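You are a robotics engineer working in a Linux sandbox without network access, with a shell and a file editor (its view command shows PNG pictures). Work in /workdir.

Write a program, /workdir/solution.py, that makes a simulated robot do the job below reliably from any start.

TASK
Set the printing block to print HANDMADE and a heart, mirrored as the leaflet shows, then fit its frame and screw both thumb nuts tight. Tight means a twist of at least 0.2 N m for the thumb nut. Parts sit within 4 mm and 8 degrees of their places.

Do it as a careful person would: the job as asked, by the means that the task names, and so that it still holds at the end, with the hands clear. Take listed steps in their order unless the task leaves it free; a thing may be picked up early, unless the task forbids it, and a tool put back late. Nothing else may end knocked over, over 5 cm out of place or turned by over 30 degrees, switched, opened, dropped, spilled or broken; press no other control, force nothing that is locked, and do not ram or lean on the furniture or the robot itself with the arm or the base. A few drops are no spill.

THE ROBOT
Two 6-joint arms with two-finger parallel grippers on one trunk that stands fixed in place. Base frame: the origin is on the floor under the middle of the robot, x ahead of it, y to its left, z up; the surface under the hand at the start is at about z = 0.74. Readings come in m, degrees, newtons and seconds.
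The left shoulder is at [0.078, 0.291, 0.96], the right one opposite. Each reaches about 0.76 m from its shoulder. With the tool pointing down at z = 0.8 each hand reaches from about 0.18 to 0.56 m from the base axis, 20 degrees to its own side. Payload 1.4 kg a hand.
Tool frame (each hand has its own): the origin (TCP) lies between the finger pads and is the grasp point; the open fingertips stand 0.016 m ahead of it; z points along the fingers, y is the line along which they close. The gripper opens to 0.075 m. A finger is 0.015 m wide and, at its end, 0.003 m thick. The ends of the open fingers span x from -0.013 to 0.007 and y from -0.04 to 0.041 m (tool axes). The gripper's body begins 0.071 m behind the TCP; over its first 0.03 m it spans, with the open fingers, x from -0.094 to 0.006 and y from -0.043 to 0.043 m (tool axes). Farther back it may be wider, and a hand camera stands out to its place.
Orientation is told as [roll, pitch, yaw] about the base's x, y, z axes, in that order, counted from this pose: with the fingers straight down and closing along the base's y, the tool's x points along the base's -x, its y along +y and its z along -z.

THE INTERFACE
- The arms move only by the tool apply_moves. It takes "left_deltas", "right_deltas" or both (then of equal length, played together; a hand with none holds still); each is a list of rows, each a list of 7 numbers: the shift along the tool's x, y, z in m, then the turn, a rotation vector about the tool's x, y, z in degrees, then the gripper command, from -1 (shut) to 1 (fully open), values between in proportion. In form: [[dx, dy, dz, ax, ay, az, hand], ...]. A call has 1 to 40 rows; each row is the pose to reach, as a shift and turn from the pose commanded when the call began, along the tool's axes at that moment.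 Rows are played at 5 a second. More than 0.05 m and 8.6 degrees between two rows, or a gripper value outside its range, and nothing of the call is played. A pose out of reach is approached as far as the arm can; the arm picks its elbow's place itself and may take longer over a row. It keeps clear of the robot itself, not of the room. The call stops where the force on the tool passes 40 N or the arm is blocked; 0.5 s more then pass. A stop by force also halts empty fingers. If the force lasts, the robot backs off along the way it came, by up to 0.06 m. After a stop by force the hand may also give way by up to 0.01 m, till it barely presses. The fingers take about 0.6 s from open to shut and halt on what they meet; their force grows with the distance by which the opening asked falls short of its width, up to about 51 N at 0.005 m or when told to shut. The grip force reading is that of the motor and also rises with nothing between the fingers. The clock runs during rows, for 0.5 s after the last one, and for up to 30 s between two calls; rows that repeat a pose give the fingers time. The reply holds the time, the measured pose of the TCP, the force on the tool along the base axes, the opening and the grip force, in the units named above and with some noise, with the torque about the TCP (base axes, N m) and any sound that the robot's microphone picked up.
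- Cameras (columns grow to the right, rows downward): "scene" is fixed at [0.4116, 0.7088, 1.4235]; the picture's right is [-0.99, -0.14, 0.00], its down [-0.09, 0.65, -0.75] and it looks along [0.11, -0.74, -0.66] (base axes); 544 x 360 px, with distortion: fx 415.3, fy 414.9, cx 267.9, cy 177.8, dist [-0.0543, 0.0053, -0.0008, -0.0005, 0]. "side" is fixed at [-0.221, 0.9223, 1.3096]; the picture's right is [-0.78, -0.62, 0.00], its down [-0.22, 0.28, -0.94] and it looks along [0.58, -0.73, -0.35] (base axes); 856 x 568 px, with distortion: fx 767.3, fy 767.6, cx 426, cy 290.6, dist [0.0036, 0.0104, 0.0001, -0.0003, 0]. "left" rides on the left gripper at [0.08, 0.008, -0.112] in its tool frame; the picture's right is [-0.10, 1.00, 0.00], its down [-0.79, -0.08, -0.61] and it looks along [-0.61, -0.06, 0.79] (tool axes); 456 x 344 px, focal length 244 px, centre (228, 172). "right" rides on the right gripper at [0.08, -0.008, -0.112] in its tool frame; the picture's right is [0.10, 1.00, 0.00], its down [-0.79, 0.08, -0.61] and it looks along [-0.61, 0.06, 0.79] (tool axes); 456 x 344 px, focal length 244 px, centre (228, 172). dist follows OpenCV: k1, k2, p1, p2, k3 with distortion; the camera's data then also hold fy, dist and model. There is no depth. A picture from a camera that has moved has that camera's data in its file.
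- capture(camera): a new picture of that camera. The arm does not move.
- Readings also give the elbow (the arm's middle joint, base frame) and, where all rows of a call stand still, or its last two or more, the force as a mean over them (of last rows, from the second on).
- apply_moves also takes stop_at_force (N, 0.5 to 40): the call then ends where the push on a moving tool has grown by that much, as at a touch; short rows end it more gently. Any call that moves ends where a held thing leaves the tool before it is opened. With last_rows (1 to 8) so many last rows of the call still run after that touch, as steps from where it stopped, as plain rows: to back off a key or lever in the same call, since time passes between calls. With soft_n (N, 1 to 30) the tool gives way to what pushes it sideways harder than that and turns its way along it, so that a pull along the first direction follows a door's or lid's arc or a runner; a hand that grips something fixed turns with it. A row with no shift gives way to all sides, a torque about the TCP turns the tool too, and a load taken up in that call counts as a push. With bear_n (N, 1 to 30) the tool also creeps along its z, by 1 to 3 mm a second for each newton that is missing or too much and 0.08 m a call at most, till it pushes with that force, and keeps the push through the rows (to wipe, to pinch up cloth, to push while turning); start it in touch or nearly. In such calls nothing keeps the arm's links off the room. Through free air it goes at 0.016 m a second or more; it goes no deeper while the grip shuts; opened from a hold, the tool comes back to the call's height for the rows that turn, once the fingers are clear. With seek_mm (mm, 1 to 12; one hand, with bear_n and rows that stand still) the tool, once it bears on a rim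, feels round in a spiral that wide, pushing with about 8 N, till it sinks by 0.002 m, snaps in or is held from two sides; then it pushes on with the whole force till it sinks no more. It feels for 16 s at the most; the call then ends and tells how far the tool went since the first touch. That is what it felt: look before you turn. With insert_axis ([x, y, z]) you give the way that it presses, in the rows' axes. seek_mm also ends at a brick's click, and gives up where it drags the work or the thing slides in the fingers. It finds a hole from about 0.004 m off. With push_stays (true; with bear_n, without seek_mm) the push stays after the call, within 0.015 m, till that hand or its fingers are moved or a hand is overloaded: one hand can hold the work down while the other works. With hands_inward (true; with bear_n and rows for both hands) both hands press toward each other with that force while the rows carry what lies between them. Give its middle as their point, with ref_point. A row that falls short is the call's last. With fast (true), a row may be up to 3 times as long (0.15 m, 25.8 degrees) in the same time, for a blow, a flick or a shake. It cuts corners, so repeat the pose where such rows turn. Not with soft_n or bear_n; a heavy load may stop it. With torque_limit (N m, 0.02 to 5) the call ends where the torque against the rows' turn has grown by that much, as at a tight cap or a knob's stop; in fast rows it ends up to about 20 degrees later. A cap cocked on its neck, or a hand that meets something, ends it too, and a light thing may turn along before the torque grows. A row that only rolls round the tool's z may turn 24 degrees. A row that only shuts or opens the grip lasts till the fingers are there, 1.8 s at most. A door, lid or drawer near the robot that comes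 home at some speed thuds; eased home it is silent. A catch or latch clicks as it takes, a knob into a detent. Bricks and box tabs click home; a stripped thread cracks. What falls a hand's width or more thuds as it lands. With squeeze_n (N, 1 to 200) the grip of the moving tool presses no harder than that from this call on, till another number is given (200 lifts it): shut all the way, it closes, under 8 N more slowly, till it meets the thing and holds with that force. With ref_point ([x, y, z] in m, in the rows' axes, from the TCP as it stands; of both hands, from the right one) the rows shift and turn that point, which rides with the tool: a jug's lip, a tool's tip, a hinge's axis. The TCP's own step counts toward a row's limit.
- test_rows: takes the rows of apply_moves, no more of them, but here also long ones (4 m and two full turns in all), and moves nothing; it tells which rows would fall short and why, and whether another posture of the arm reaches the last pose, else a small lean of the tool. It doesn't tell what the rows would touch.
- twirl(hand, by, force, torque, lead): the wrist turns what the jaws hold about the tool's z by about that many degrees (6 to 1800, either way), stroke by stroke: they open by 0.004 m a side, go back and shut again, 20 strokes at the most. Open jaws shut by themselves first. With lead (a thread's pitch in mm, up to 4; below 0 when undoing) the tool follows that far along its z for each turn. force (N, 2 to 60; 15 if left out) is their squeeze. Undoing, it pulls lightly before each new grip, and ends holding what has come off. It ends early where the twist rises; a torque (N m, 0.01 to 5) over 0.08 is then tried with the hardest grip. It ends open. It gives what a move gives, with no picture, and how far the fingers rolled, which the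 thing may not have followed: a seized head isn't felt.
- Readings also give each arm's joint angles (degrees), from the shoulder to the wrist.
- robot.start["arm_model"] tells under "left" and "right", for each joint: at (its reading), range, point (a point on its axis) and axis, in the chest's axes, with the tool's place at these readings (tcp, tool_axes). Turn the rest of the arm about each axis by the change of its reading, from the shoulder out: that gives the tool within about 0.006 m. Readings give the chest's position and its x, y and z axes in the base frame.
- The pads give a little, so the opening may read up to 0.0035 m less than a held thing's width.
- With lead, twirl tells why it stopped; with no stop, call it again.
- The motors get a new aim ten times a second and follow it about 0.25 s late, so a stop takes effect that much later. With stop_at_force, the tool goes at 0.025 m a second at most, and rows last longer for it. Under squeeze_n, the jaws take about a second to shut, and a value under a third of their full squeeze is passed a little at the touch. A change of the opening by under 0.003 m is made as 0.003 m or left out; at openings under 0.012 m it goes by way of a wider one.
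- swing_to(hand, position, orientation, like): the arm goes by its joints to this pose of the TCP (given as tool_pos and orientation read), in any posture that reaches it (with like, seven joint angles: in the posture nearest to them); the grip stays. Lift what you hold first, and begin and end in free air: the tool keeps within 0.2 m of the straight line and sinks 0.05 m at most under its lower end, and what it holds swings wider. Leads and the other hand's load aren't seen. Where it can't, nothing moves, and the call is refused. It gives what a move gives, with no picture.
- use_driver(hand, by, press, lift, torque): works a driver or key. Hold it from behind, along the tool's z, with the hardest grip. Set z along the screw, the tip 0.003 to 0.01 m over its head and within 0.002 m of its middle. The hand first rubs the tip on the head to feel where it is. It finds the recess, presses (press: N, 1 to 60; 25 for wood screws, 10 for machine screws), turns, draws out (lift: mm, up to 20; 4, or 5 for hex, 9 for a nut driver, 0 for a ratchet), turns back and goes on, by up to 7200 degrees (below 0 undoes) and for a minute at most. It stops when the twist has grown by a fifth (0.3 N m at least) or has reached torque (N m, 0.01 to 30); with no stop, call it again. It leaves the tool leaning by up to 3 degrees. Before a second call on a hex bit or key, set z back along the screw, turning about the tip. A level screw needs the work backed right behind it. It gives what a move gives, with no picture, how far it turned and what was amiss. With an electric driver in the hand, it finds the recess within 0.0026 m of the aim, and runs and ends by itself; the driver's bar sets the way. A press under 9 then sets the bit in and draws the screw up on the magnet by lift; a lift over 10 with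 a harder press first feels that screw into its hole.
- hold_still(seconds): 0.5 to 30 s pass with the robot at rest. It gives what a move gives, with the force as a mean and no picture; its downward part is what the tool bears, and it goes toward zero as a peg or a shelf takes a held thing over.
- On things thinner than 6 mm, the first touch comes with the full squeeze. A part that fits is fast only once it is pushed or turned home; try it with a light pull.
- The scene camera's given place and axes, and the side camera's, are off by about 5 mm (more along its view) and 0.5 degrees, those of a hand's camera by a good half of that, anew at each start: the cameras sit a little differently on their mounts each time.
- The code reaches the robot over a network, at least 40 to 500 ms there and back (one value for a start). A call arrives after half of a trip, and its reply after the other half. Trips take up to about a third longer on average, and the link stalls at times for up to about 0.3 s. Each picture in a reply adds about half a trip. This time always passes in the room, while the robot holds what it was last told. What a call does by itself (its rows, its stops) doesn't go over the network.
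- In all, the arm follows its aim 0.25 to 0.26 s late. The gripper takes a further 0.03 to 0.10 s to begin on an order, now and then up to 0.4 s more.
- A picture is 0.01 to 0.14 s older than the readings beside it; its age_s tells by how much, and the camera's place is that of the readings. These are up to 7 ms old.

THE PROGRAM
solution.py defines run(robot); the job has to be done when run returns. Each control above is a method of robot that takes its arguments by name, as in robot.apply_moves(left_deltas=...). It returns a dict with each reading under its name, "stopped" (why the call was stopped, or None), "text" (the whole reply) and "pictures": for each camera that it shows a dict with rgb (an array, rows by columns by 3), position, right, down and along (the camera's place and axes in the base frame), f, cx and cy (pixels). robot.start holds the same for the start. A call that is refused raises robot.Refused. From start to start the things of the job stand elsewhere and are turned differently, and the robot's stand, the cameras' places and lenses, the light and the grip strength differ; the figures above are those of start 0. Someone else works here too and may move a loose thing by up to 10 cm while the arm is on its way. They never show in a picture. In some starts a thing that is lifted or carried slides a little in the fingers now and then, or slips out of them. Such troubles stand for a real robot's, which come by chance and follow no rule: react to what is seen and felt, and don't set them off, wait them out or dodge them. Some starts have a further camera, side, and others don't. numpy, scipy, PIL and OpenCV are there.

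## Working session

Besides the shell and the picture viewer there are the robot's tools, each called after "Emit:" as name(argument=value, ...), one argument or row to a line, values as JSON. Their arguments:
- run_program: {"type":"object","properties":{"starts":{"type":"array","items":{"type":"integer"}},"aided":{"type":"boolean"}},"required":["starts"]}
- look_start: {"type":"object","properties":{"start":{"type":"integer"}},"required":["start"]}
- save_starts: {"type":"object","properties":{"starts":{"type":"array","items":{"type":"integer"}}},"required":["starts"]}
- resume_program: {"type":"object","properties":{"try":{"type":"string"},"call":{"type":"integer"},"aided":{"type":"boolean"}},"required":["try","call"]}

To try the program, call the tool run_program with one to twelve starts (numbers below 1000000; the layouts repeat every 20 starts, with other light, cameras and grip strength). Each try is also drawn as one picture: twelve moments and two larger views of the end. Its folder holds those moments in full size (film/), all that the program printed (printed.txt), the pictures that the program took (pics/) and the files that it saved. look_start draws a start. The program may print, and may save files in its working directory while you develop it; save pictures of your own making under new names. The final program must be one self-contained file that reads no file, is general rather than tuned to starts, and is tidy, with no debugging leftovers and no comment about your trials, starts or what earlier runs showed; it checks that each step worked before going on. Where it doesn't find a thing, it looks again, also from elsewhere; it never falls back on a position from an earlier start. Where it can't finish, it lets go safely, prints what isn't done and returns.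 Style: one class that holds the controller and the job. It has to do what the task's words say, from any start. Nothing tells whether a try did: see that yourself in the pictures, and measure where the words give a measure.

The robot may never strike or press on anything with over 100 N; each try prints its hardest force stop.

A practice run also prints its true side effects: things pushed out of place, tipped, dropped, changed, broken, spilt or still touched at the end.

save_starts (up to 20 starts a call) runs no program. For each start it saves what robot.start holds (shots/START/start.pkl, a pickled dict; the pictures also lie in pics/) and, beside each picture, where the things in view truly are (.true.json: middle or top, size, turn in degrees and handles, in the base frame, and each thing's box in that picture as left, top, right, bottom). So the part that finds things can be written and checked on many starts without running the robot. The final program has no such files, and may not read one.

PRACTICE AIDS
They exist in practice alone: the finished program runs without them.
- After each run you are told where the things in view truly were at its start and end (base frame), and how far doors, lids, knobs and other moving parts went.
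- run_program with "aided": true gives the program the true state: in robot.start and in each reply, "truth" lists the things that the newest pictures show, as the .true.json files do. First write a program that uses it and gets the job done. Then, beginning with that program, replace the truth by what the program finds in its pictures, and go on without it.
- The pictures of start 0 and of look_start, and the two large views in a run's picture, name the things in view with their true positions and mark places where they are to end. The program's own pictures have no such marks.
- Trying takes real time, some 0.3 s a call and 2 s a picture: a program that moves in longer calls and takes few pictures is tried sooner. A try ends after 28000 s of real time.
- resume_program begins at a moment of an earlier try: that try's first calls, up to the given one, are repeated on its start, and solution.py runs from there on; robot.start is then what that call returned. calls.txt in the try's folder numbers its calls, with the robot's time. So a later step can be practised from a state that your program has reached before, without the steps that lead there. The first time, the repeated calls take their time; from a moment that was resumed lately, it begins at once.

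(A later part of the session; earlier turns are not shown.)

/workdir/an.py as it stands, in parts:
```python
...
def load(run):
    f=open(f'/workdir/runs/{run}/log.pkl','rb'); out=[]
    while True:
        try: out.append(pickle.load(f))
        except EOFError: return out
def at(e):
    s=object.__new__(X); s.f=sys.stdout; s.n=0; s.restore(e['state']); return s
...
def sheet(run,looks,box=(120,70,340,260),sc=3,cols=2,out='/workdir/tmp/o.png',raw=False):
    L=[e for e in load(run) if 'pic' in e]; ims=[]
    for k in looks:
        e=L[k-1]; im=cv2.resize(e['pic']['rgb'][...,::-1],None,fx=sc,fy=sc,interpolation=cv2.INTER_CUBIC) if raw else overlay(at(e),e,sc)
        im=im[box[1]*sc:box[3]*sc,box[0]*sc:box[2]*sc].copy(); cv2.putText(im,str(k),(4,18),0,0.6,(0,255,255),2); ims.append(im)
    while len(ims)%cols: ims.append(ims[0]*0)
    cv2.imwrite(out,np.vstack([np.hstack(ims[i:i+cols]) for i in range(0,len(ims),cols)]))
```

View /workdir/tmp/o.png

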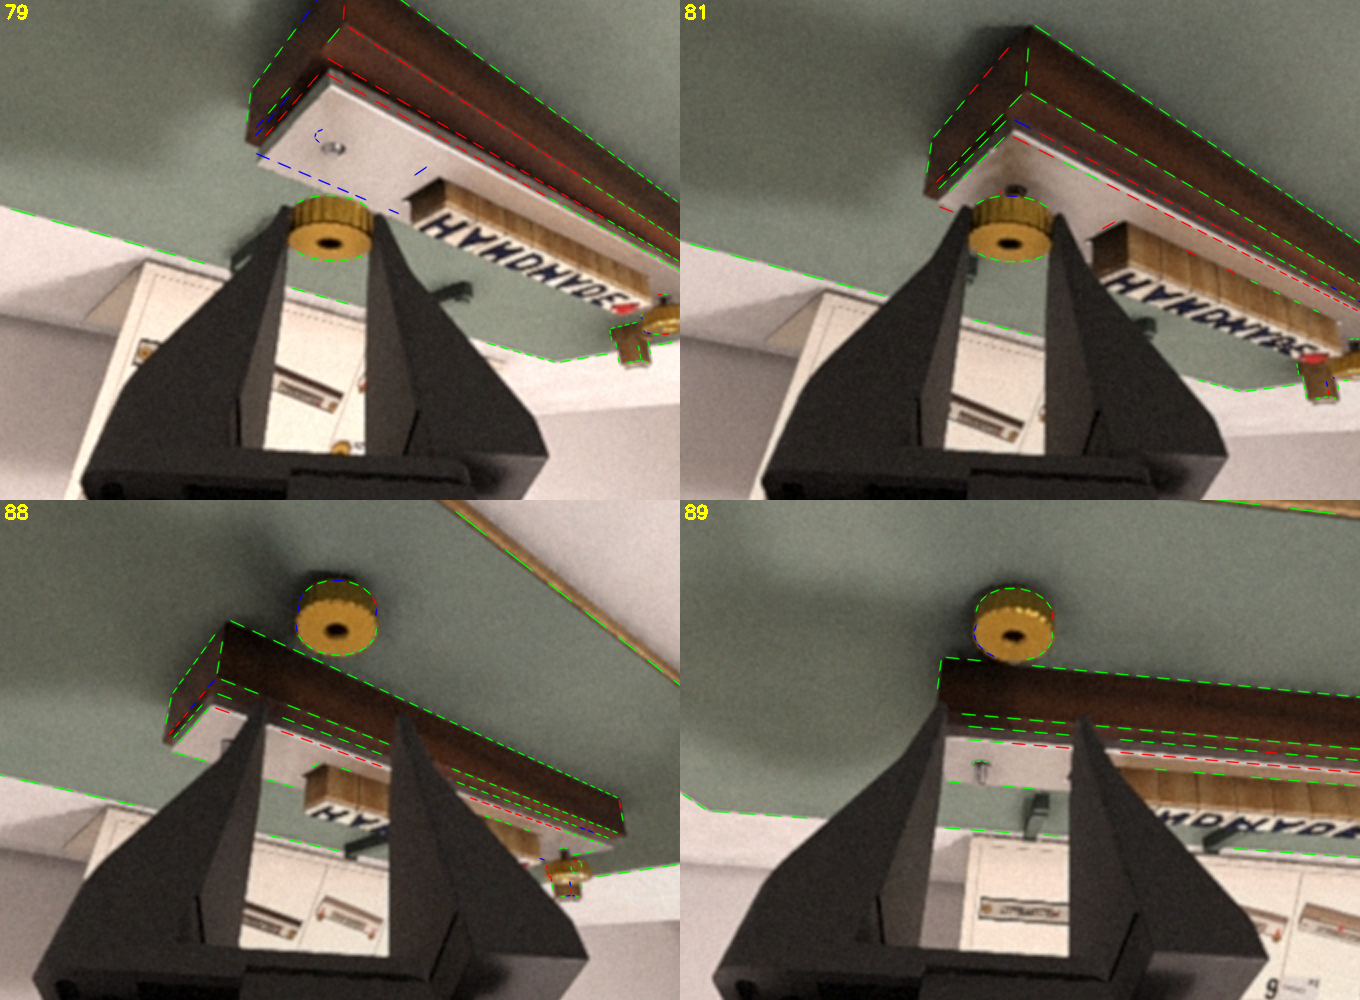

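```bash
cd /workdir && awk '$1>=202 && $1<=234' runs/029_start17/trace.txt | cut -c1-230; python3 - <<'E'
exec(open('an.py').read())
import glob
for run in sorted(glob.glob('runs/029_*'))+sorted(glob.glob('runs/023_start[457]')):
    L=[e for e in load(run[5:]) if 'pic' in e]; out=[]
    for k,e in enumerate(L,1):
        s=at(e); t=[t for t in e['truth'] or [] if 'frame' in t['name']]
        if s.frame.parent is s.holder and t: out.append((k,round(t[0]['centre'][2]*1e3-748),t[0]['tilt'],round(float(s.frame.agreement),2)))
    print(run[5:],out[:3],out[-1:])
E
```

```text
202 look 55 l True 226 0.99 inn [ 0.1  0.2  0.5 -0.  -0.  -0.1] 0.6s  
202 ROW [('H', -64.4, 0.95), ('A', -48.8, 0.93), ('N', -32.7, 0.94), ('D', -17.1, 0.93), ('M', -1.3, 0.93), ('A', 14.4, 0.91), ('D', 30.5, 0.94), ('E', 46.1, 0.94), ('heart', 62.2, 0.97)]
202 STEP fit the frame t521 wall 631
202 PLAN frame None left psi -90 slant 41 tilt 8 cost 0.53 None 0.2s
203   move l 28 t529 miss [ 0.8 -0.4  1.1 -0.3 -0.4  0.1] open 58.0 F [-7.  2.  2.] Tz 0.05  
204 look 56 l True 129 1.0 inn [ 0.1 -0.6  0.1  0.   0.   0.1] 0.4s  
205   move l 6 t532 miss [-0.6 -1.1 -0.  -0.1  0.   0.1] open 58.0 F [-2.  0.  2.] Tz 0.01  
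206   move l 2 t533 miss [-1.3 -0.5 -0.6 -0.1  0.1  0.2] open 58.0 F [-3.  1.  3.] Tz 0.07  
207   move l 2 t535 miss [ 0.2 -0.7 -0.2 -0.2 -0.2 -0.1] open 43.4 F [-11.   2.   1.] Tz 0.02  
208   move l 6 t537 miss [-2.4  0.5 -3.3  0.2  0.9 -0.1] open 43.4 F [-0. -1. -4.] Tz 0.04  
209 look 57 l True 134 0.95 inn [-0.3  0.  -0.9  0.   0.   0. ] 0.1s ('held', 60, 0.94, array([-0.4, -0.1, -0.1,  0. ,  0. ,  0.1])) 
210   move l 24 t544 miss [-1.   1.5 -3.1  0.8  0.2  0.4] open 43.4 F [-5.  2. -1.] Tz 0.0  
211   move r 22 t549 miss [ 1.7 -0.1  0.4 -0.1 -0.2 -0. ] open 75.0 F [-6. -3. -0.] Tz 0.08  
212 look 58 l True 112 0.85 inn [-0.3  0.2 -0.4  0.1  0.   0. ] 0.6s ('held', 55, 0.65, array([ 0.1,  0. , -0.2, -0.1,  0. ,  0.1])) 
213 look 59 r True 130 0.84 inn [-0.3  0.6  0.2  0.1 -0.3 -0. ] 1.2s  [('holder', None, 56, 0.54, False)]
213 WATCH [-0.9  0.3 60.9  0.8  0.1  0.4] -> [-1.2  0.3 60.4  1.  -0.1  0.4] 51 0.95 ('true', array([-1.  ,  0.05, 63.  ]), 1, -87.0)
214   move l 3 t553 miss [-0.7  1.3 -0.9  0.4  0.3  0.3] open 43.4 F [-2. -0.  0.] Tz 0.02  
215   move l 2 t555 miss [-0.5  0.4 -0.4  0.   0.3  0.2] open 43.4 F [ 1. -0. -1.] Tz 0.02  
216 look 60 l True 114 0.82 inn [-0.2 -0.2 -0.   0.  -0.   0. ] 0.5s ('held', 57, 0.63, array([ 0.1, -0.1, -0.2,  0. , -0.1, -0.1])) 
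217 look 61 r True 124 0.86 inn [ 0.1  0.1  0.3 -0.1  0.   0. ] 1.2s  [('holder', None, 45, 0.58, False)]
217 WATCH [-0.8 -0.8 48.   0.1  0.3  0.2] -> [-1.2 -0.3 48.   0.1  0.3  0.2] 56 0.98 ('true', array([-1.05, -0.94, 51.  ]), 1, -87.0)
218   move l 2 t559 miss [-0.5  1.1 -0.5  0.   0.3  0.2] open 43.4 F [-5.  1. -0.] Tz 0.02  
219   move l 2 t560 miss [-0.2  0.9 -0.2  0.   0.2  0.1] open 43.4 F [-5.  1. -1.] Tz 0.03  
220 look 62 l True 114 0.85 inn [-0.2 -0.3  0.   0.   0.   0. ] 0.1s ('held', 57, 0.73, array([-0.3,  0.1,  0.2, -0.1, -0.1,  0. ])) 
221 look 63 r True 125 0.86 inn [-0.1  0.   0.  -0.   0.   0. ] 1.2s  [('holder', None, 45, 0.56, False)]
221 WATCH [-0.5 -0.3 48.3  0.   0.2  0.1] -> [-0.3 -0.5 48.4 -0.   0.1  0.2] 57 0.97 ('true', array([-0.05, -1.  , 51.  ]), 1, -87.0)
222   move l 6 t564 miss [ 0.7 -0.7  1.2 -0.1 -0.2 -0.2] open 43.4 F [-1.  0.  1.] Tz 0.06  
223 look 64 l True 97 0.86 inn [ 0.4  0.3  0.  -0.  -0.1  0.1] 0.5s ('held', 41, 0.62, array([-0.4, -0.4,  0.3,  0.1, -0. , -0.1])) 
224 look 65 r True 136 0.84 inn [ 0.  -0.2 -0.2 -0.   0.  -0. ] 0.4s  
224 WATCH [ 0.3 -2.  40.2 -0.1 -0.2 -0.2] -> [ 1.1 -1.2 40.1 -0.1 -0.2 -0.2] 68 0.92 ('true', array([ 0.94, -1.05, 43.  ]), 0, -87.0)
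225   move l 2 t568 miss [ 0.8  0.2  0.7  0.1 -0.3 -0.5] open 43.4 F [ 1. -0. -4.] Tz 0.09  
226 look 66 l True 111 0.87 inn [-0.3 -0.3 -0.1  0.   0.1 -0. ] 0.6s ('held', 55, 0.54, array([-0.8, -0.7,  0.3,  0. , -0.1, -0.1])) [('frame', None, 55, 0.54, False)]
227 look 67 r True 132 0.87 inn [-0.   0.1  0.  -0.   0.   0. ] 0.4s  
227 WATCH [ 0.7  0.1 42.2  0.1 -0.3 -0.5] -> [-0.  -0.8 42.3  0.1 -0.2 -0.5] 65 0.96 ('true', array([-0.05, -1.  , 45.  ]), 0, -88.0)
228   move l 6 t572 miss [-0.1 -1.7  2.  -0.5 -0.  -0.5] open 43.4 F [-0.  1.  6.] Tz 0.04  
229 look 68 l True 85 0.92 inn [ 0.3  0.4  0.7 -0.2 -0.2  0.1] 0.1s ('held', 34, 0.78, array([ 0.1, -0.3,  0. ,  0.1, -0. , -0. ])) 
230 look 69 r True 126 0.83 inn [ 0.1  0.1  0.3 -0.  -0.   0. ] 1.3s  [('holder', None, 45, 0.46, False)]
230 WATCH [-0.3 -1.7 34.  -0.5  0.  -0.5] -> [ 0.7 -0.5 34.7 -0.8 -0.1 -0.3] 59 0.97 ('true', array([ 0.95, -1.05, 37.  ]), 1, -87.0)
231   move l 2 t576 miss [ 4.3 -3.2  3.7 -1.1 -1.1 -0.5] open 57.3 F [-5.  2.  4.] Tz 0.03  
232   move l 6 t578 miss [ 1.8 -3.3  2.9 -1.1 -1.1 -0.7] open 57.3 F [ 0.  1. -3.] Tz -0.02  
233 look 70 r True 113 0.87 inn [ 0.5 -1.2 -1.   0.   0.   0. ] 0.8s  
233 STEP set the left nut on its stud t578 wall 720
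233 PLAN nut None left psi -20 slant 15 tilt -0 cost 0.00 None 0.3s
234   move r 22 t585 miss [-0.3 -0.5  1.   0.1  0.   0. ] open 75.0 F [ 5. -1.  0.] Tz -0.06  
029_start10 [(88, 27, 0, 0.75), (89, 27, 0, 0.83), (90, 27, 0, 0.6)] [(97, 27, 0, 0.83)]
029_start11 [(73, 27, 0, 0.84), (74, 27, 0, 0.78), (75, 27, 0, 0.89)] [(85, 27, 0, 0.85)]
029_start12 [(76, 27, 0, 0.74), (77, 27, 0, 0.9), (78, 27, 0, 0.68)] [(85, 27, 0, 0.79)]
029_start13 [(111, 27, 0, 0.89), (112, 27, 0, 0.51), (113, 27, 0, 0.59)] [(121, 27, 0, 0.9)]
029_start14 [(78, 27, 0, 0.84), (79, 27, 0, 0.81), (80, 27, 0, 0.88)] [(86, 27, 0, 0.81)]
029_start15 [(68, 27, 0, 0.81), (69, 27, 0, 0.66), (70, 27, 0, 0.92)] [(77, 27, 0, 0.88)]
029_start16 [(76, 27, 0, 0.98), (77, 27, 0, 0.61), (78, 27, 0, 0.81)] [(84, 27, 0, 0.97)]
029_start17 [(70, 33, 4, 0.76), (71, 33, 4, 0.17), (72, 33, 4, 0.23)] [(184, 27, 0, 0.98)]
029_start18 [(69, 27, 0, 0.71), (70, 27, 0, 0.54), (71, 27, 0, 0.93)] [(78, 27, 0, 0.77)]
029_start19 [(71, 27, 0, 0.73), (72, 27, 0, 0.84), (73, 27, 0, 0.71)] [(100, 27, 0, 0.88)]
029_start26 [] []
029_start29 [(72, 27, 0, 0.78), (73, 27, 0, 0.72), (74, 27, 0, 0.78)] [(82, 27, 0, 0.69)]
023_start4 [(66, 33, 0, 0.78), (78, 27, 0, 0.8), (79, 27, 0, 0.9)] [(88, 27, 0, 0.64)]
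023_start5 [(76, 27, 0, 0.77), (77, 27, 0, 0.88), (78, 27, 0, 0.62)] [(86, 27, 0, 0.51)]
023_start7 [(77, 27, 0, 0.72), (78, 27, 0, 0.87), (79, 27, 0, 0.83)] [(86, 27, 0, 0.52)]
```

```bash
cd /workdir && awk '/STEP fit the frame/{f=1} f' runs/029_start26/trace.txt | head -42 | cut -c1-250
```

```text
261 STEP fit the frame t656 wall 810
261 PLAN frame None left psi -96 slant 43 tilt 16 cost 2.07 None 0.3s
262   move l 29 t664 miss [-0.4  0.9  1.5  0.2 -0.   0.1] open 57.6 F [-0. -0.  2.] Tz 0.03  
263 look 73 l True 129 1.0 inn [-1.6 -0.2  0.1  0.2  0.  -0. ] 0.4s  
264   move l 6 t667 miss [-1.9  0.2 -0.8  0.1  0.2  0. ] open 57.6 F [-2. -0.  2.] Tz 0.02  
265   move l 2 t668 miss [-1.2 -1.   0.7 -0.3  0.4 -0.1] open 57.6 F [-11.   3.   4.] Tz -0.02  
266   move l 2 t670 miss [-0.2 -1.2  0.5 -0.8  0.1 -0.1] open 42.9 F [-13.   4.   3.] Tz -0.01  
267   move l 6 t672 miss [-3.4  0.4 -4.3 -0.1  1.2 -0. ] open 42.9 F [ 1. -1. -4.] Tz -0.01  
268 look 74 l True 127 0.94 inn [-0.2  0.2 -0.4  0.   0.   0.1] 0.1s ('held', 65, 0.75, array([ 0.5,  0.1,  0.5,  0.3,  0.2, -0. ])) 
269   move l 25 t678 miss [-2.6  1.7 -3.7  0.5  0.7  0.5] open 42.9 F [-0.  1.  0.] Tz -0.06  
270   move r 22 t684 miss [ 3.6 -0.3 -1.1 -0.1 -0.1 -0. ] open 75.0 F [-1. -1.  2.] Tz 0.05  
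271 look 75 l True 123 0.77 inn [-0.4 -0.  -0.6  0.1  0.1  0. ] 0.5s ('held', 57, 0.52, array([ 0.1, -0. , -0. , -0.2,  0.1,  0.1])) [('frame', None, 57, 0.52, False)]
272 look 76 r True 141 0.77 inn [-0.6  0.  -0.6 -0.1  0.2  0. ] 1.9s  [('holder', None, 57, 0.42, False)]
272 WATCH [-2.8  0.9 60.   0.6  0.6  0.5] -> [-3.5 -1.  59.8  1.3 -0.3  1. ] 54 0.96 ('true', array([-3.99, -2.02, 62.  ]), 1, -90.0)
273   move l 3 t689 miss [ 0.5  1.7 -0.8  0.7 -0.3  0.3] open 42.9 F [-4.  0.  1.] Tz 0.11  
274   move l 2 t690 miss [ 2.1  0.   0.1 -0.  -0.2 -0. ] open 42.9 F [-6.  1.  0.] Tz 0.04  
275   move l 2 t691 miss [ 1.3 -0.8  0.5 -0.  -0.2 -0.1] open 42.9 F [ 2. -1.  1.] Tz 0.02  
276   move l 2 t693 miss [-1.1  0.2 -1.8  0.1  0.2 -0.1] open 42.9 F [ 3. -1. -1.] Tz 0.05  
277 look 77 l True 113 0.73 inn [-0.1  0.4 -0.1  0.  -0.1  0.1] 0.6s ('held', 57, 0.51, array([ 0.5, -0.2,  0.2,  0.6, -0.7,  0. ])) [('frame', None, 57, 0.51, False), ('nut', None, 16, 0.58, False)]
278 look 78 r True 141 0.79 inn [ 0.6  0.4  0.8  0.1 -0.1 -0. ] 1.3s  [('holder', None, 49, 0.31, False)]
279 look 79 r True 141 0.79 inn [-0.1  0.1  0.1 -0.   0.   0. ] 1.3s  [('holder', None, 49, 0.44, False)]
279 WATCH [-1.4 -1.  46.8  0.1  0.1 -0.1] -> [-0.7 -0.4 46.2 -0.3  0.4 -0.4] 62 0.95 ('true', array([-0.99, -1.01, 49.  ]), 1, -91.0)
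280   move l 2 t699 miss [-0.9 -0.6  0.5 -0.2  0.3  0.1] open 42.9 F [ 6. -0. -4.] Tz -0.03  
281 look 80 l True 118 0.74 inn [-0.9  0.2 -0.1  0.1 -0.   0. ] 0.6s ('held', 58, 0.5, array([-0.2, -1. , -0.1,  0. , -0.1, -0. ])) [('frame', None, 58, 0.5, False), ('nut', None, 17, 0.58, False)]
282 look 81 r True 137 0.78 inn [ 0.  0.  0.  0. -0. -0.] 1.3s  [('holder', None, 49, 0.44, False), ('block', 'H', 10, 0.0, False)]
282 WATCH [-1.2 -1.9 49.1 -0.2  0.3  0.1] -> [-2.1 -1.8 49.5 -0.2  0.3  0.1] 57 0.96 ('true', array([-1.98, -2.01, 52.  ]), 1, -91.0)
283   move l 2 t703 miss [-1.9  1.5 -0.9 -0.   0.4  0.2] open 42.9 F [-5.  2.  0.] Tz -0.03  
284   move l 2 t704 miss [-0.  -0.1  0.1 -0.2  0.2  0.3] open 42.9 F [-5.  2. -0.] Tz -0.03  
285 look 82 l True 114 0.75 inn [ 0.3 -0.8  0.5 -0.1 -0.  -0. ] 0.5s ('held', 58, 0.51, array([ 0.4, -1. ,  0. ,  0.1, -0.1, -0. ])) [('frame', None, 58, 0.51, False)]
286 look 83 r True 141 0.78 inn [ 0.   0.1  0.1 -0.   0.   0. ] 1.2s  [('holder', None, 49, 0.45, False)]
286 WATCH [-0.3 -1.3 48.7 -0.2  0.1  0.3] -> [ 0.3 -2.5 49.1 -0.1  0.2  0.1] 62 0.96 ('true', array([ 0.02, -3.  , 52.  ]), 1, -91.0)
287   move l 7 t709 miss [ 1.8 -0.8  4.  -0.  -0.3  0.1] open 42.9 F [-2.  1.  8.] Tz -0.05  
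288 look 84 l True 115 0.83 inn [ 0.2 -0.1  0.7 -0.1 -0.2  0.1] 0.5s ('held', 60, 0.6, array([-0. , -1.1,  0.1,  0.2,  0.2, -0.2])) [('frame', None, 60, 0.6, False)]
289 look 85 r True 143 0.82 inn [-0.1  0.1  0.  -0.  -0.  -0. ] 1.3s  [('holder', None, 49, 0.52, False)]
289 WATCH [ 1.6 -2.  43.1 -0.  -0.3  0.1] -> [ 1.8 -1.9 44.1 -0.  -0.2  0.1] 65 0.95 ('true', array([ 2.01, -1.99, 47.  ]), 1, -90.0)
290   move l 3 t714 miss [ 1.4 -0.4 -0.   0.1 -0.2  0. ] open 42.9 F [-0. -1. -5.] Tz 0.0  
291   move l 2 t715 miss [ 1.6 -0.1  1.3  0.1 -0.3 -0. ] open 42.9 F [ 5. -2. -4.] Tz -0.02  
292   move l 2 t716 miss [-0.  -0.   0.3  0.2 -0.1 -0.1] open 42.9 F [ 6. -2. -3.] Tz 0.01  
293 look 86 l True 118 0.79 inn [ 0.1  0.4 -0.6  0.   0.   0. ] 0.5s ('held', 60, 0.55, array([ 0.4, -1.3,  0.1, -0.1,  0.2,  0. ])) [('frame', None, 60, 0.55, False)]
294 look 87 r True 141 0.81 inn [ 0.1 -0.   0.   0.  -0.  -0. ] 1.3s  [('holder', None, 50, 0.41, False)]
294 WATCH [-0.3 -1.2 48.8  0.2 -0.1 -0.1] -> [ 0.2 -0.2 47.8  0.4 -0.1  0. ] 62 0.96 ('true', array([ 0., -0., 51.]), 1, -91.0)
295   move l 6 t721 miss [ 0.4 -0.2 -0.3 -0.1 -0.3 -0. ] open 42.9 F [-0.  1.  3.] Tz 0.04  
```

```bash
cd /workdir && awk '$1>=295 && $1<=325' runs/029_start26/trace.txt | cut -c1-220; python3 - <<'E'
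exec(open('an.py').read())
sheet('029_start26',[79,89],box=(0,0,456,300),sc=2,cols=2,out='tmp/a.png')
sheet('029_start17',[69,70],box=(0,0,456,300),sc=2,cols=2,out='tmp/b.png')
cv2.imwrite('tmp/o.png',np.vstack([cv2.imread('tmp/a.png'),cv2.imread('tmp/b.png')]))
E
```

```text
295   move l 6 t721 miss [ 0.4 -0.2 -0.3 -0.1 -0.3 -0. ] open 42.9 F [-0.  1.  3.] Tz 0.04  
296 look 88 l True 100 0.83 inn [-0.1 -0.6  0.4 -0.1  0.  -0. ] 0.5s ('held', 44, 0.49, array([-0.3, -1.5, -0.1, -0. ,  0.2,  0. ])) [('frame', None, 44, 0.49, False)]
297 look 89 r True 136 0.72 inn [-0.1  0.1  0.1 -0.  -0.   0. ] 1.3s  [('holder', None, 49, 0.33, False)]
298 look 90 r True 133 0.69 inn [-0. -0.  0.  0. -0.  0.] 1.3s  [('holder', None, 48, 0.34, False)]
298 WATCH [ 0.2 -1.5 38.9 -0.1 -0.3 -0. ] -> [-0.4 -3.3 39.9  0.2 -0.3  0.1] 56 0.74 ('true', array([ 0.02, -3.  , 42.  ]), 1, -91.0)
298 TROUBLE the holder is not seen where it should be
298 STEP find the holder t721 wall 921
299   move l 6 t728 miss [-1.2 -1.2  0.5 -0.1  0.1 -0.1] open 42.9 F [ 1.  0. -5.] Tz -0.02  
300   move l 35 t731 miss [0. 0. 0. 0. 0. 0.] open 0.0 F [1. 0. 0.] Tz -0.01 stopped in row 8 (left hand): the held thing left the tool; the commanded pose is now the measured one 
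300 TROUBLE the left hand lost its part
300 STEP find the holder t731 wall 930
301   move r 22 t736 miss [ 2.1 -0.4 -1.9  0.6 -0.2  0.3] open 75.0 F [ 4. -1. -0.] Tz -0.05  
302   move l 40 t745 miss [-0.3  0.  -1.2  0.1 -0.2 -0.4] open 75.0 F [-7.  1. -0.] Tz -0.08  
303   move l 10 t748 miss [-0.1  0.7 -0.8 -0.   0.3 -0.1] open 75.0 F [-8.  1. -0.] Tz -0.03  
304 look 91 l True 48 0.71 inn [ 0.   0.3 -0.6  0.2 -0.  -0.1] 3.9s  [('holder', None, 0, 0.0, True), ('frame', None, 0, 0.0, True), ('nut', None, 14, 0.44, False), ('block', None, 24, 0.58, False)]
305   move l 3 t754 miss [-0.   0.1 -0.9 -0.   0.1  0.2] open 75.0 F [-8.  3.  0.] Tz -0.04  
306 look 92 l True 75 0.68 inn [ 0.1  0.2 -0.3  0.  -0.   0. ] 4.6s  [('holder', None, 73, 0.44, False), ('frame', None, 0, 0.0, True), ('nut', None, 18, 0.55, False), ('block', None, 26, 0.54, False), ('block', 'D', 24,
306 STEP fit the frame t754 wall 953
307   move l 2 t760 miss [-0.4 -0.2 -1.   0.   0.2  0.2] open 75.0 F [ 1.  0. -2.] Tz -0.05  
308 look 93 l True 144 0.61 inn [-0.2  0.  -0.5  0.  -0.   0. ] 3.0s  [('nut', None, 18, 0.5, False), ('block', 'D', 7, 0.57, False)]
309   move l 5 t765 miss [ 0.7  0.1 -0.2  0.1 -0.3  0.2] open 75.0 F [-4.  1.  1.] Tz -0.05  
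310 look 94 l True 120 0.85 inn [-0.1  0.9 -0.3 -0.   0.2  0. ] 0.8s  [('nut', None, 18, 0.5, False)]
311   move l 34 t774 miss [ 0.2  0.1  0.7 -0.1 -0.3 -0.5] open 75.0 F [-2.  2.  2.] Tz 0.05  
312 look 95 l True 158 0.69 inn [ 0.6  0.3  0.5 -0.1  0.   0.1] 1.3s  [('nut', None, 7, 0.43, False), ('block', None, 15, 0.22, False), ('block', None, 4, 0.5, False), ('block', 'heart', 17, 0.22, False)]
312 TROUBLE the frame can't be gripped where it seems to lie
312 STEP fit the frame t774 wall 970
313   move l 33 t784 miss [-0.9  0.8 -0.4  0.1  0.3  0.1] open 75.0 F [-9.  2. -1.] Tz -0.06  
314 look 96 l True 91 0.65 inn [ 0.2 -0.3 -0.3  0.1  0.2  0.1] 2.3s  [('frame', None, 0, 0.0, True), ('nut', None, 7, 0.43, False), ('nut', None, 17, 0.53, False)]
315   move l 33 t794 miss [ 0.1  1.1  0.4 -0.3 -0.2  0. ] open 75.0 F [ 7. -5. -0.] Tz 0.03  
316 look 97 l True 144 0.68 inn [ 0.7 -0.   0.3 -0.1  0.  -0. ] 1.1s  [('frame', None, 0, 0.0, True), ('block', 'D', 15, 0.06, False), ('block', 'D', 16, 0.32, False), ('block', 'heart', 18, 0.16, False)]
317   move l 26 t802 miss [-0.5 -0.9  1.9 -0.1 -0.1 -0.3] open 75.0 F [ 6.  0. -0.] Tz 0.05  
318 TROUBLE the frame can't be gripped where it seems to lie
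318 STEP fit the frame t802 wall 994
319   move l 25 t812 miss [-0.1  1.3 -1.5  0.2  0.4  0.3] open 75.0 F [-8.  3. -1.] Tz -0.04  
320 look 99 l True 125 0.68 inn [-0.   0.1 -0.5  0.1  0.   0. ] 2.1s  [('nut', None, 13, 0.38, False), ('block', 'heart', 4, 0.0, False)]
321   move l 33 t822 miss [ 2.3 -0.6  1.5 -0.  -0.5 -0.1] open 75.0 F [-4.  4. -1.] Tz 0.0  
322 look 100 l True 132 0.7 inn [ 0.1 -0.1  1.3 -0.1 -0.1 -0. ] 1.1s  [('block', 'D', 15, 0.06, False), ('block', 'D', 13, 0.53, False), ('block', 'heart', 11, 0.09, False)]
322 TROUBLE the frame can't be gripped where it seems to lie
322 STEP fit the frame t822 wall 1009
323   move l 33 t832 miss [ 0.5  0.5 -1.6  0.2  0.2  0.1] open 75.0 F [ 2. -0.  1.] Tz 0.0  
324 look 101 l True 96 0.78 inn [ 0.  -0.2 -0.8  0.1  0.1 -0. ] 2.2s  [('frame', None, 0, 0.0, True), ('nut', None, 7, 0.43, False), ('nut', None, 17, 0.53, False)]
325   move l 33 t842 miss [-0.4  0.6 -0.4 -0.1  0.1  0.1] open 75.0 F [ 4. -3. -1.] Tz 0.01  
```

View /workdir/tmp/o.png

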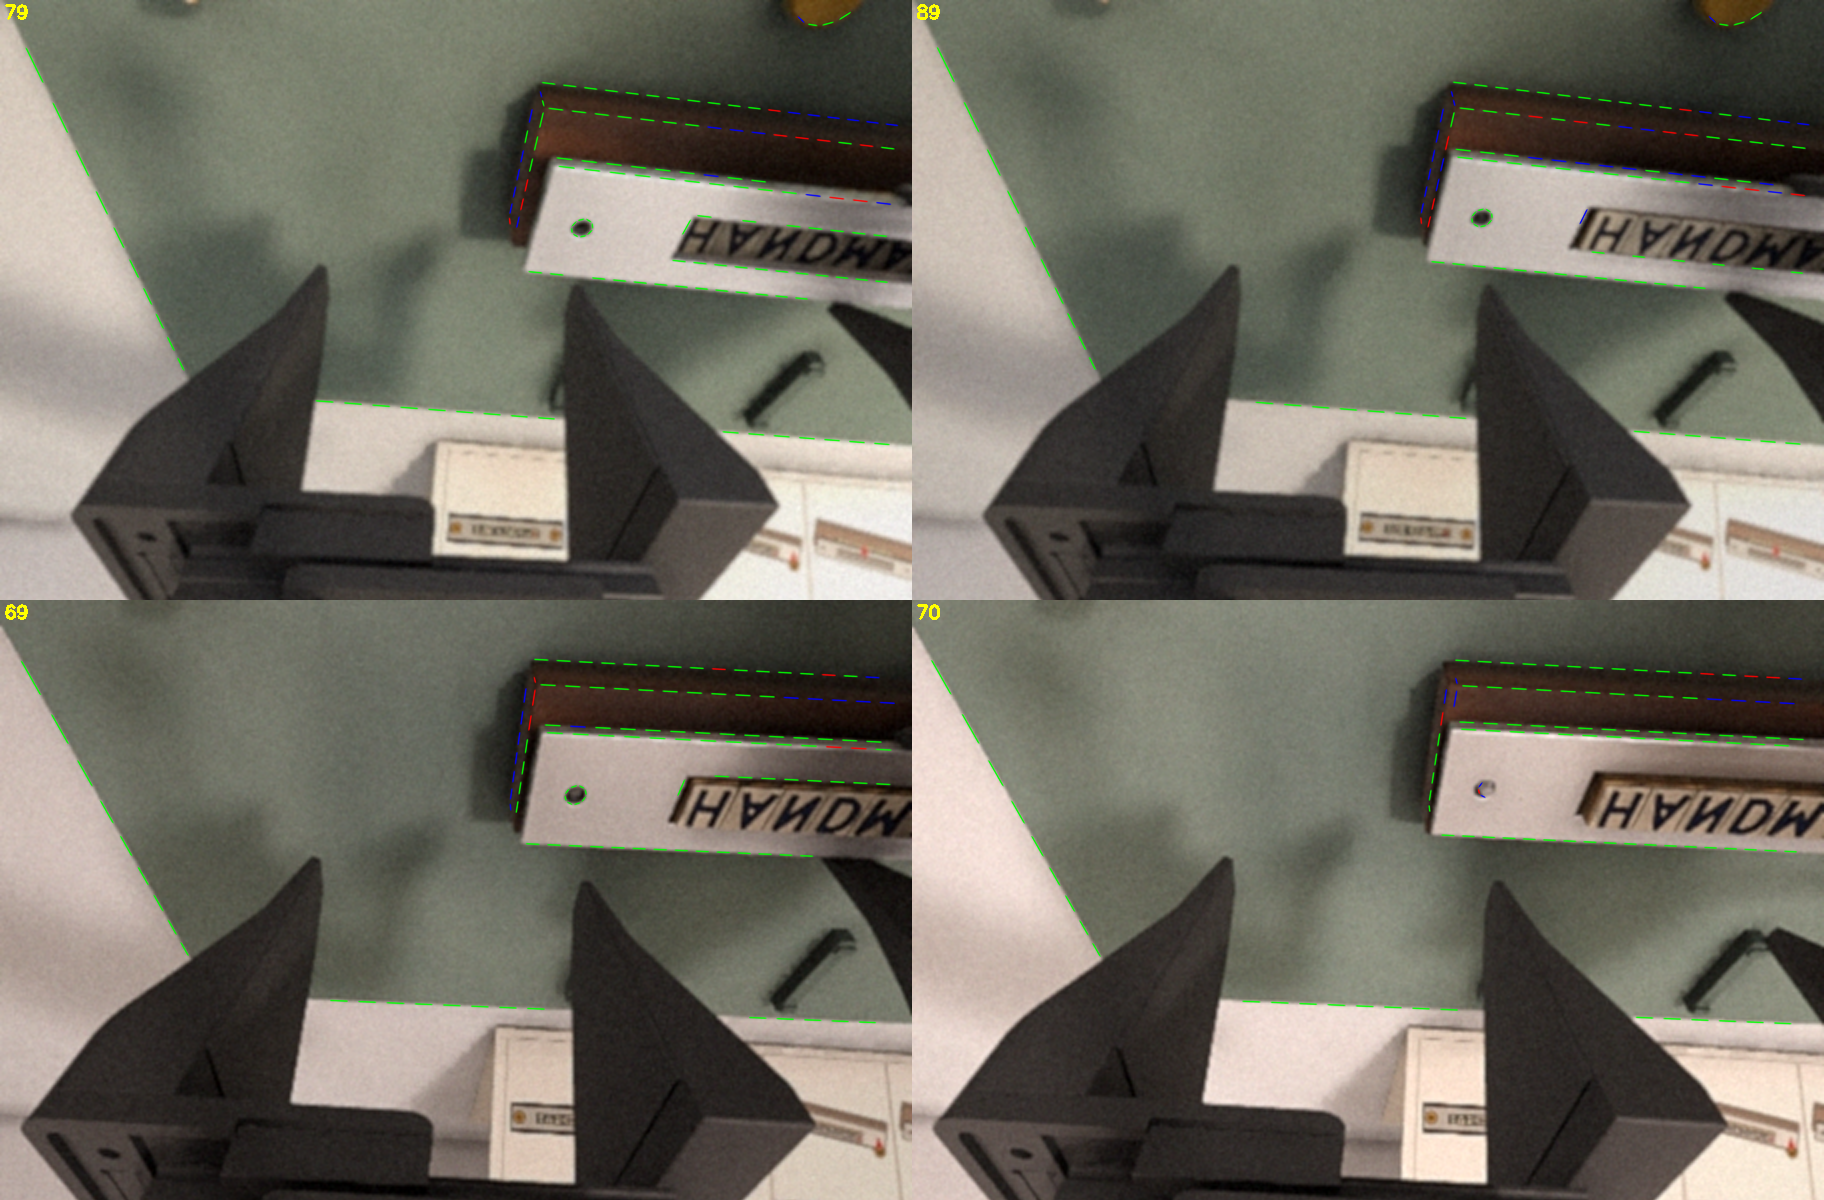

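```bash
cd /workdir && for s in 10 13 26 12; do echo == $s; grep -B7 -E "TROUBLE the fingers" runs/029_start$s/trace.txt | cut -c1-200; done; grep -h "PLAN frame" runs/029_*/trace.txt | awk '{print $7,$9,$11,$13}' | tr '\n' ';'
```

```text
== 10
54   move l 6 t120 miss [-0.9 -0.8 -0.9 -0.3  0.3 -0. ] open 17.3 F [ 0. -1. -3.] Tz 0.08  
55 look 17 l True 188 0.91 inn [-0.4 -0.3 -0.2  0.2  0.1 -0. ] 0.1s ('held', 15, 0.93, array([ 0. , -0.1, -0.4,  0.1, -0.4,  0.1])) 
56   move l 7 t122 miss [-0.4  0.1  0.1 -0.   0.   0.2] open 17.3 F [ 5. -2. -2.] Tz 0.02  
57 look 18 l True 207 0.91 inn [ 0.2  0.4 -0.  -0.1  0.   0. ] 0.1s ('held', 12, 1.0, array([ 0.1,  0. , -0.1, -0.1, -0. ,  0. ])) 
58   move l 29 t129 miss [ 1.1 -1.9  5.2 -0.6 -0.3 -0.2] open 17.3 F [-7.  4. 10.] Tz 0.08  
59   move l 6 t131 miss [-1.  -1.  -0.4 -0.3  0.1 -0.2] open 17.3 F [ 1.  0. -3.] Tz 0.05  
60 look 19 l True 191 0.89 inn [-0.1  0.1 -0.   0.1  0.  -0.1] 0.1s ('held', 17, 0.88, array([ 0. , -0. , -0.3, -0. , -0.3,  0. ])) 
60 TROUBLE the fingers would catch the next block
--
136   move l 20 t278 miss [ 1.   0.2 -1.4 -0.2 -0.2 -0.3] open 17.3 F [-1. -0.  2.] Tz 0.06  
137 look 41 l True 228 0.91 inn [-0.   0.7 -0.  -0.1  0.1  0. ] 0.3s ('held', 14, 0.65, array([-0.5,  0.1, -0.3,  0.1,  0.2, -0. ])) 
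138   move l 5 t280 miss [ 0.1  0.9 -0.9 -0.   0.3 -0.2] open 17.3 F [0. 0. 3.] Tz -0.01  
139 look 42 l True 235 0.83 inn [-0.1 -0.2  0.3  0.  -0.  -0. ] 0.4s ('held', 15, 0.64, array([ 1.7,  0.1, -1. , -0. ,  3.2,  0.1])) 
140   move l 30 t287 miss [ 2.5 -1.4  4.  -0.9 -0.5 -0.2] open 17.3 F [-6.  3.  5.] Tz 0.06  
141   move l 6 t289 miss [-0.1  0.4  1.5 -0.6  0.  -0.2] open 17.3 F [ 1. -1. -2.] Tz 0.07  
142 look 43 l True 234 0.88 inn [-0.3 -0.2 -0.3 -0.   0.   0. ] 0.4s ('held', 15, 0.67, array([ 0.5, -0.1, -1.5, -0. , -1.9, -0.1])) 
142 TROUBLE the fingers would catch the next block
== 13
94 look 27 r True 281 0.87 inn [ 0.   0.   0.1  0.2 -0.   0. ] 0.3s  [('nut', None, 0, 0.0, True)]
95   move r 6 t213 miss [-0.3 -1.9 -0.2 -0.   0.1 -0. ] open 31.2 F [ 0. -0.  3.] Tz 0.05  
96   move r 2 t214 miss [-0.6 -0.2 -0.5 -0.   0.1 -0. ] open 31.2 F [-3. -1.  2.] Tz 0.06  
97   move r 2 t216 miss [-0.7 -0.4 -1.8 -0.4  0.2 -0.3] open 17.1 F [-3. -0.  2.] Tz 0.02  
98   move r 6 t218 miss [ 0.4 -0.5  0.1 -0.4  0.2 -0.4] open 17.1 F [ 1. -1. -2.] Tz 0.03  
99   move r 19 t223 miss [ 0.9  0.8  2.1  0.2 -0.4  0.3] open 17.1 F [1. 1. 2.] Tz 0.05  
100 look 28 r True 208 0.93 inn [-0.6  1.4 -0.2 -0.1 -0.   0.2] 0.3s ('held', 17, 0.76, array([-0.7, -0. , -0.6,  0. ,  0.4,  0. ])) [('nut', None, 0, 0.0, True)]
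100 TROUBLE the fingers would catch the next block
== 26
91   move r 25 t222 miss [ 2.3  0.1  0.1  0.1 -0.1 -0.1] open 31.2 F [-7. -2.  1.] Tz -0.07  
92 look 27 r True 291 0.78 inn [-0.2  0.6  0.2  0.1 -0.1  0.2] 0.4s  [('block', 'E', 29, 0.58, False)]
93   move r 6 t225 miss [-0.7 -0.6 -0.2 -0.2  0.3  0.1] open 31.2 F [-1. -0.  1.] Tz 0.11  
94   move r 2 t227 miss [-1.2 -1.2 -2.  -0.1  0.2 -0.2] open 17.3 F [4. 0. 3.] Tz 0.05  
95   move r 6 t229 miss [-0.8 -0.4 -0.2 -0.1 -0.  -0.1] open 17.3 F [ 1.  0. -3.] Tz 0.01  
96   move r 15 t232 miss [ 0.7  0.5  0.1  0.2 -0.2  0. ] open 17.3 F [-8. -6.  0.] Tz 0.05  
97 look 28 r True 213 0.84 inn [-0.3  0.6  0.4 -0.   0.   0.1] 0.8s ('held', 15, 0.6, array([-0.7, -0.1, -0.5, -0.1,  0.7, -0.1])) [('nut', None, 7, 0.0, True)]
97 TROUBLE the fingers would catch the next block
== 12
78   move l 14 t179 miss [ 1.9 -2.9  0.4 -0.8 -0.5 -0.2] open 31.3 F [-10.   7.   1.] Tz 0.0  
79 look 23 l True 136 0.78 inn [ 0.4 -0.2 -0.3  0.2 -0.1  0.1] 0.8s  
80   move l 6 t182 miss [-1.7  0.7  0.9 -0.   0.4 -0.1] open 31.3 F [1. 1. 3.] Tz -0.02  
81   move l 2 t183 miss [-1.8  0.8 -0.6  0.1  0.5 -0.1] open 31.3 F [-9.  7.  2.] Tz -0.05  
82   move l 2 t184 miss [-2.2  0.8 -4.4  0.2  0.6 -0.1] open 31.3 F [ 4. -2.  0.] Tz -0.05  
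83   move l 2 t186 miss [-2.1  0.6 -4.3 -0.   0.5  0.1] open 31.3 F [10. -7. -2.] Tz -0.05  
84   move l 2 t187 miss [-1.1  0.8 -3.9 -0.   0.4  0. ] open 22.7 F [-2.  2.  0.] Tz -0.03  
84 TROUBLE the fingers did not close on the block
-92 41 8 0.53;-92 41 10 0.67;-95 41 10 0.67;-95 41 8 0.53;-96 41 12 1.20;-90 41 8 0.53;-93 42 14 1.63;-90 41 8 0.53;-95 42 14 1.63;-92 42 14 1.63;-96 43 16 2.07;-94 41 10 0.67;
```

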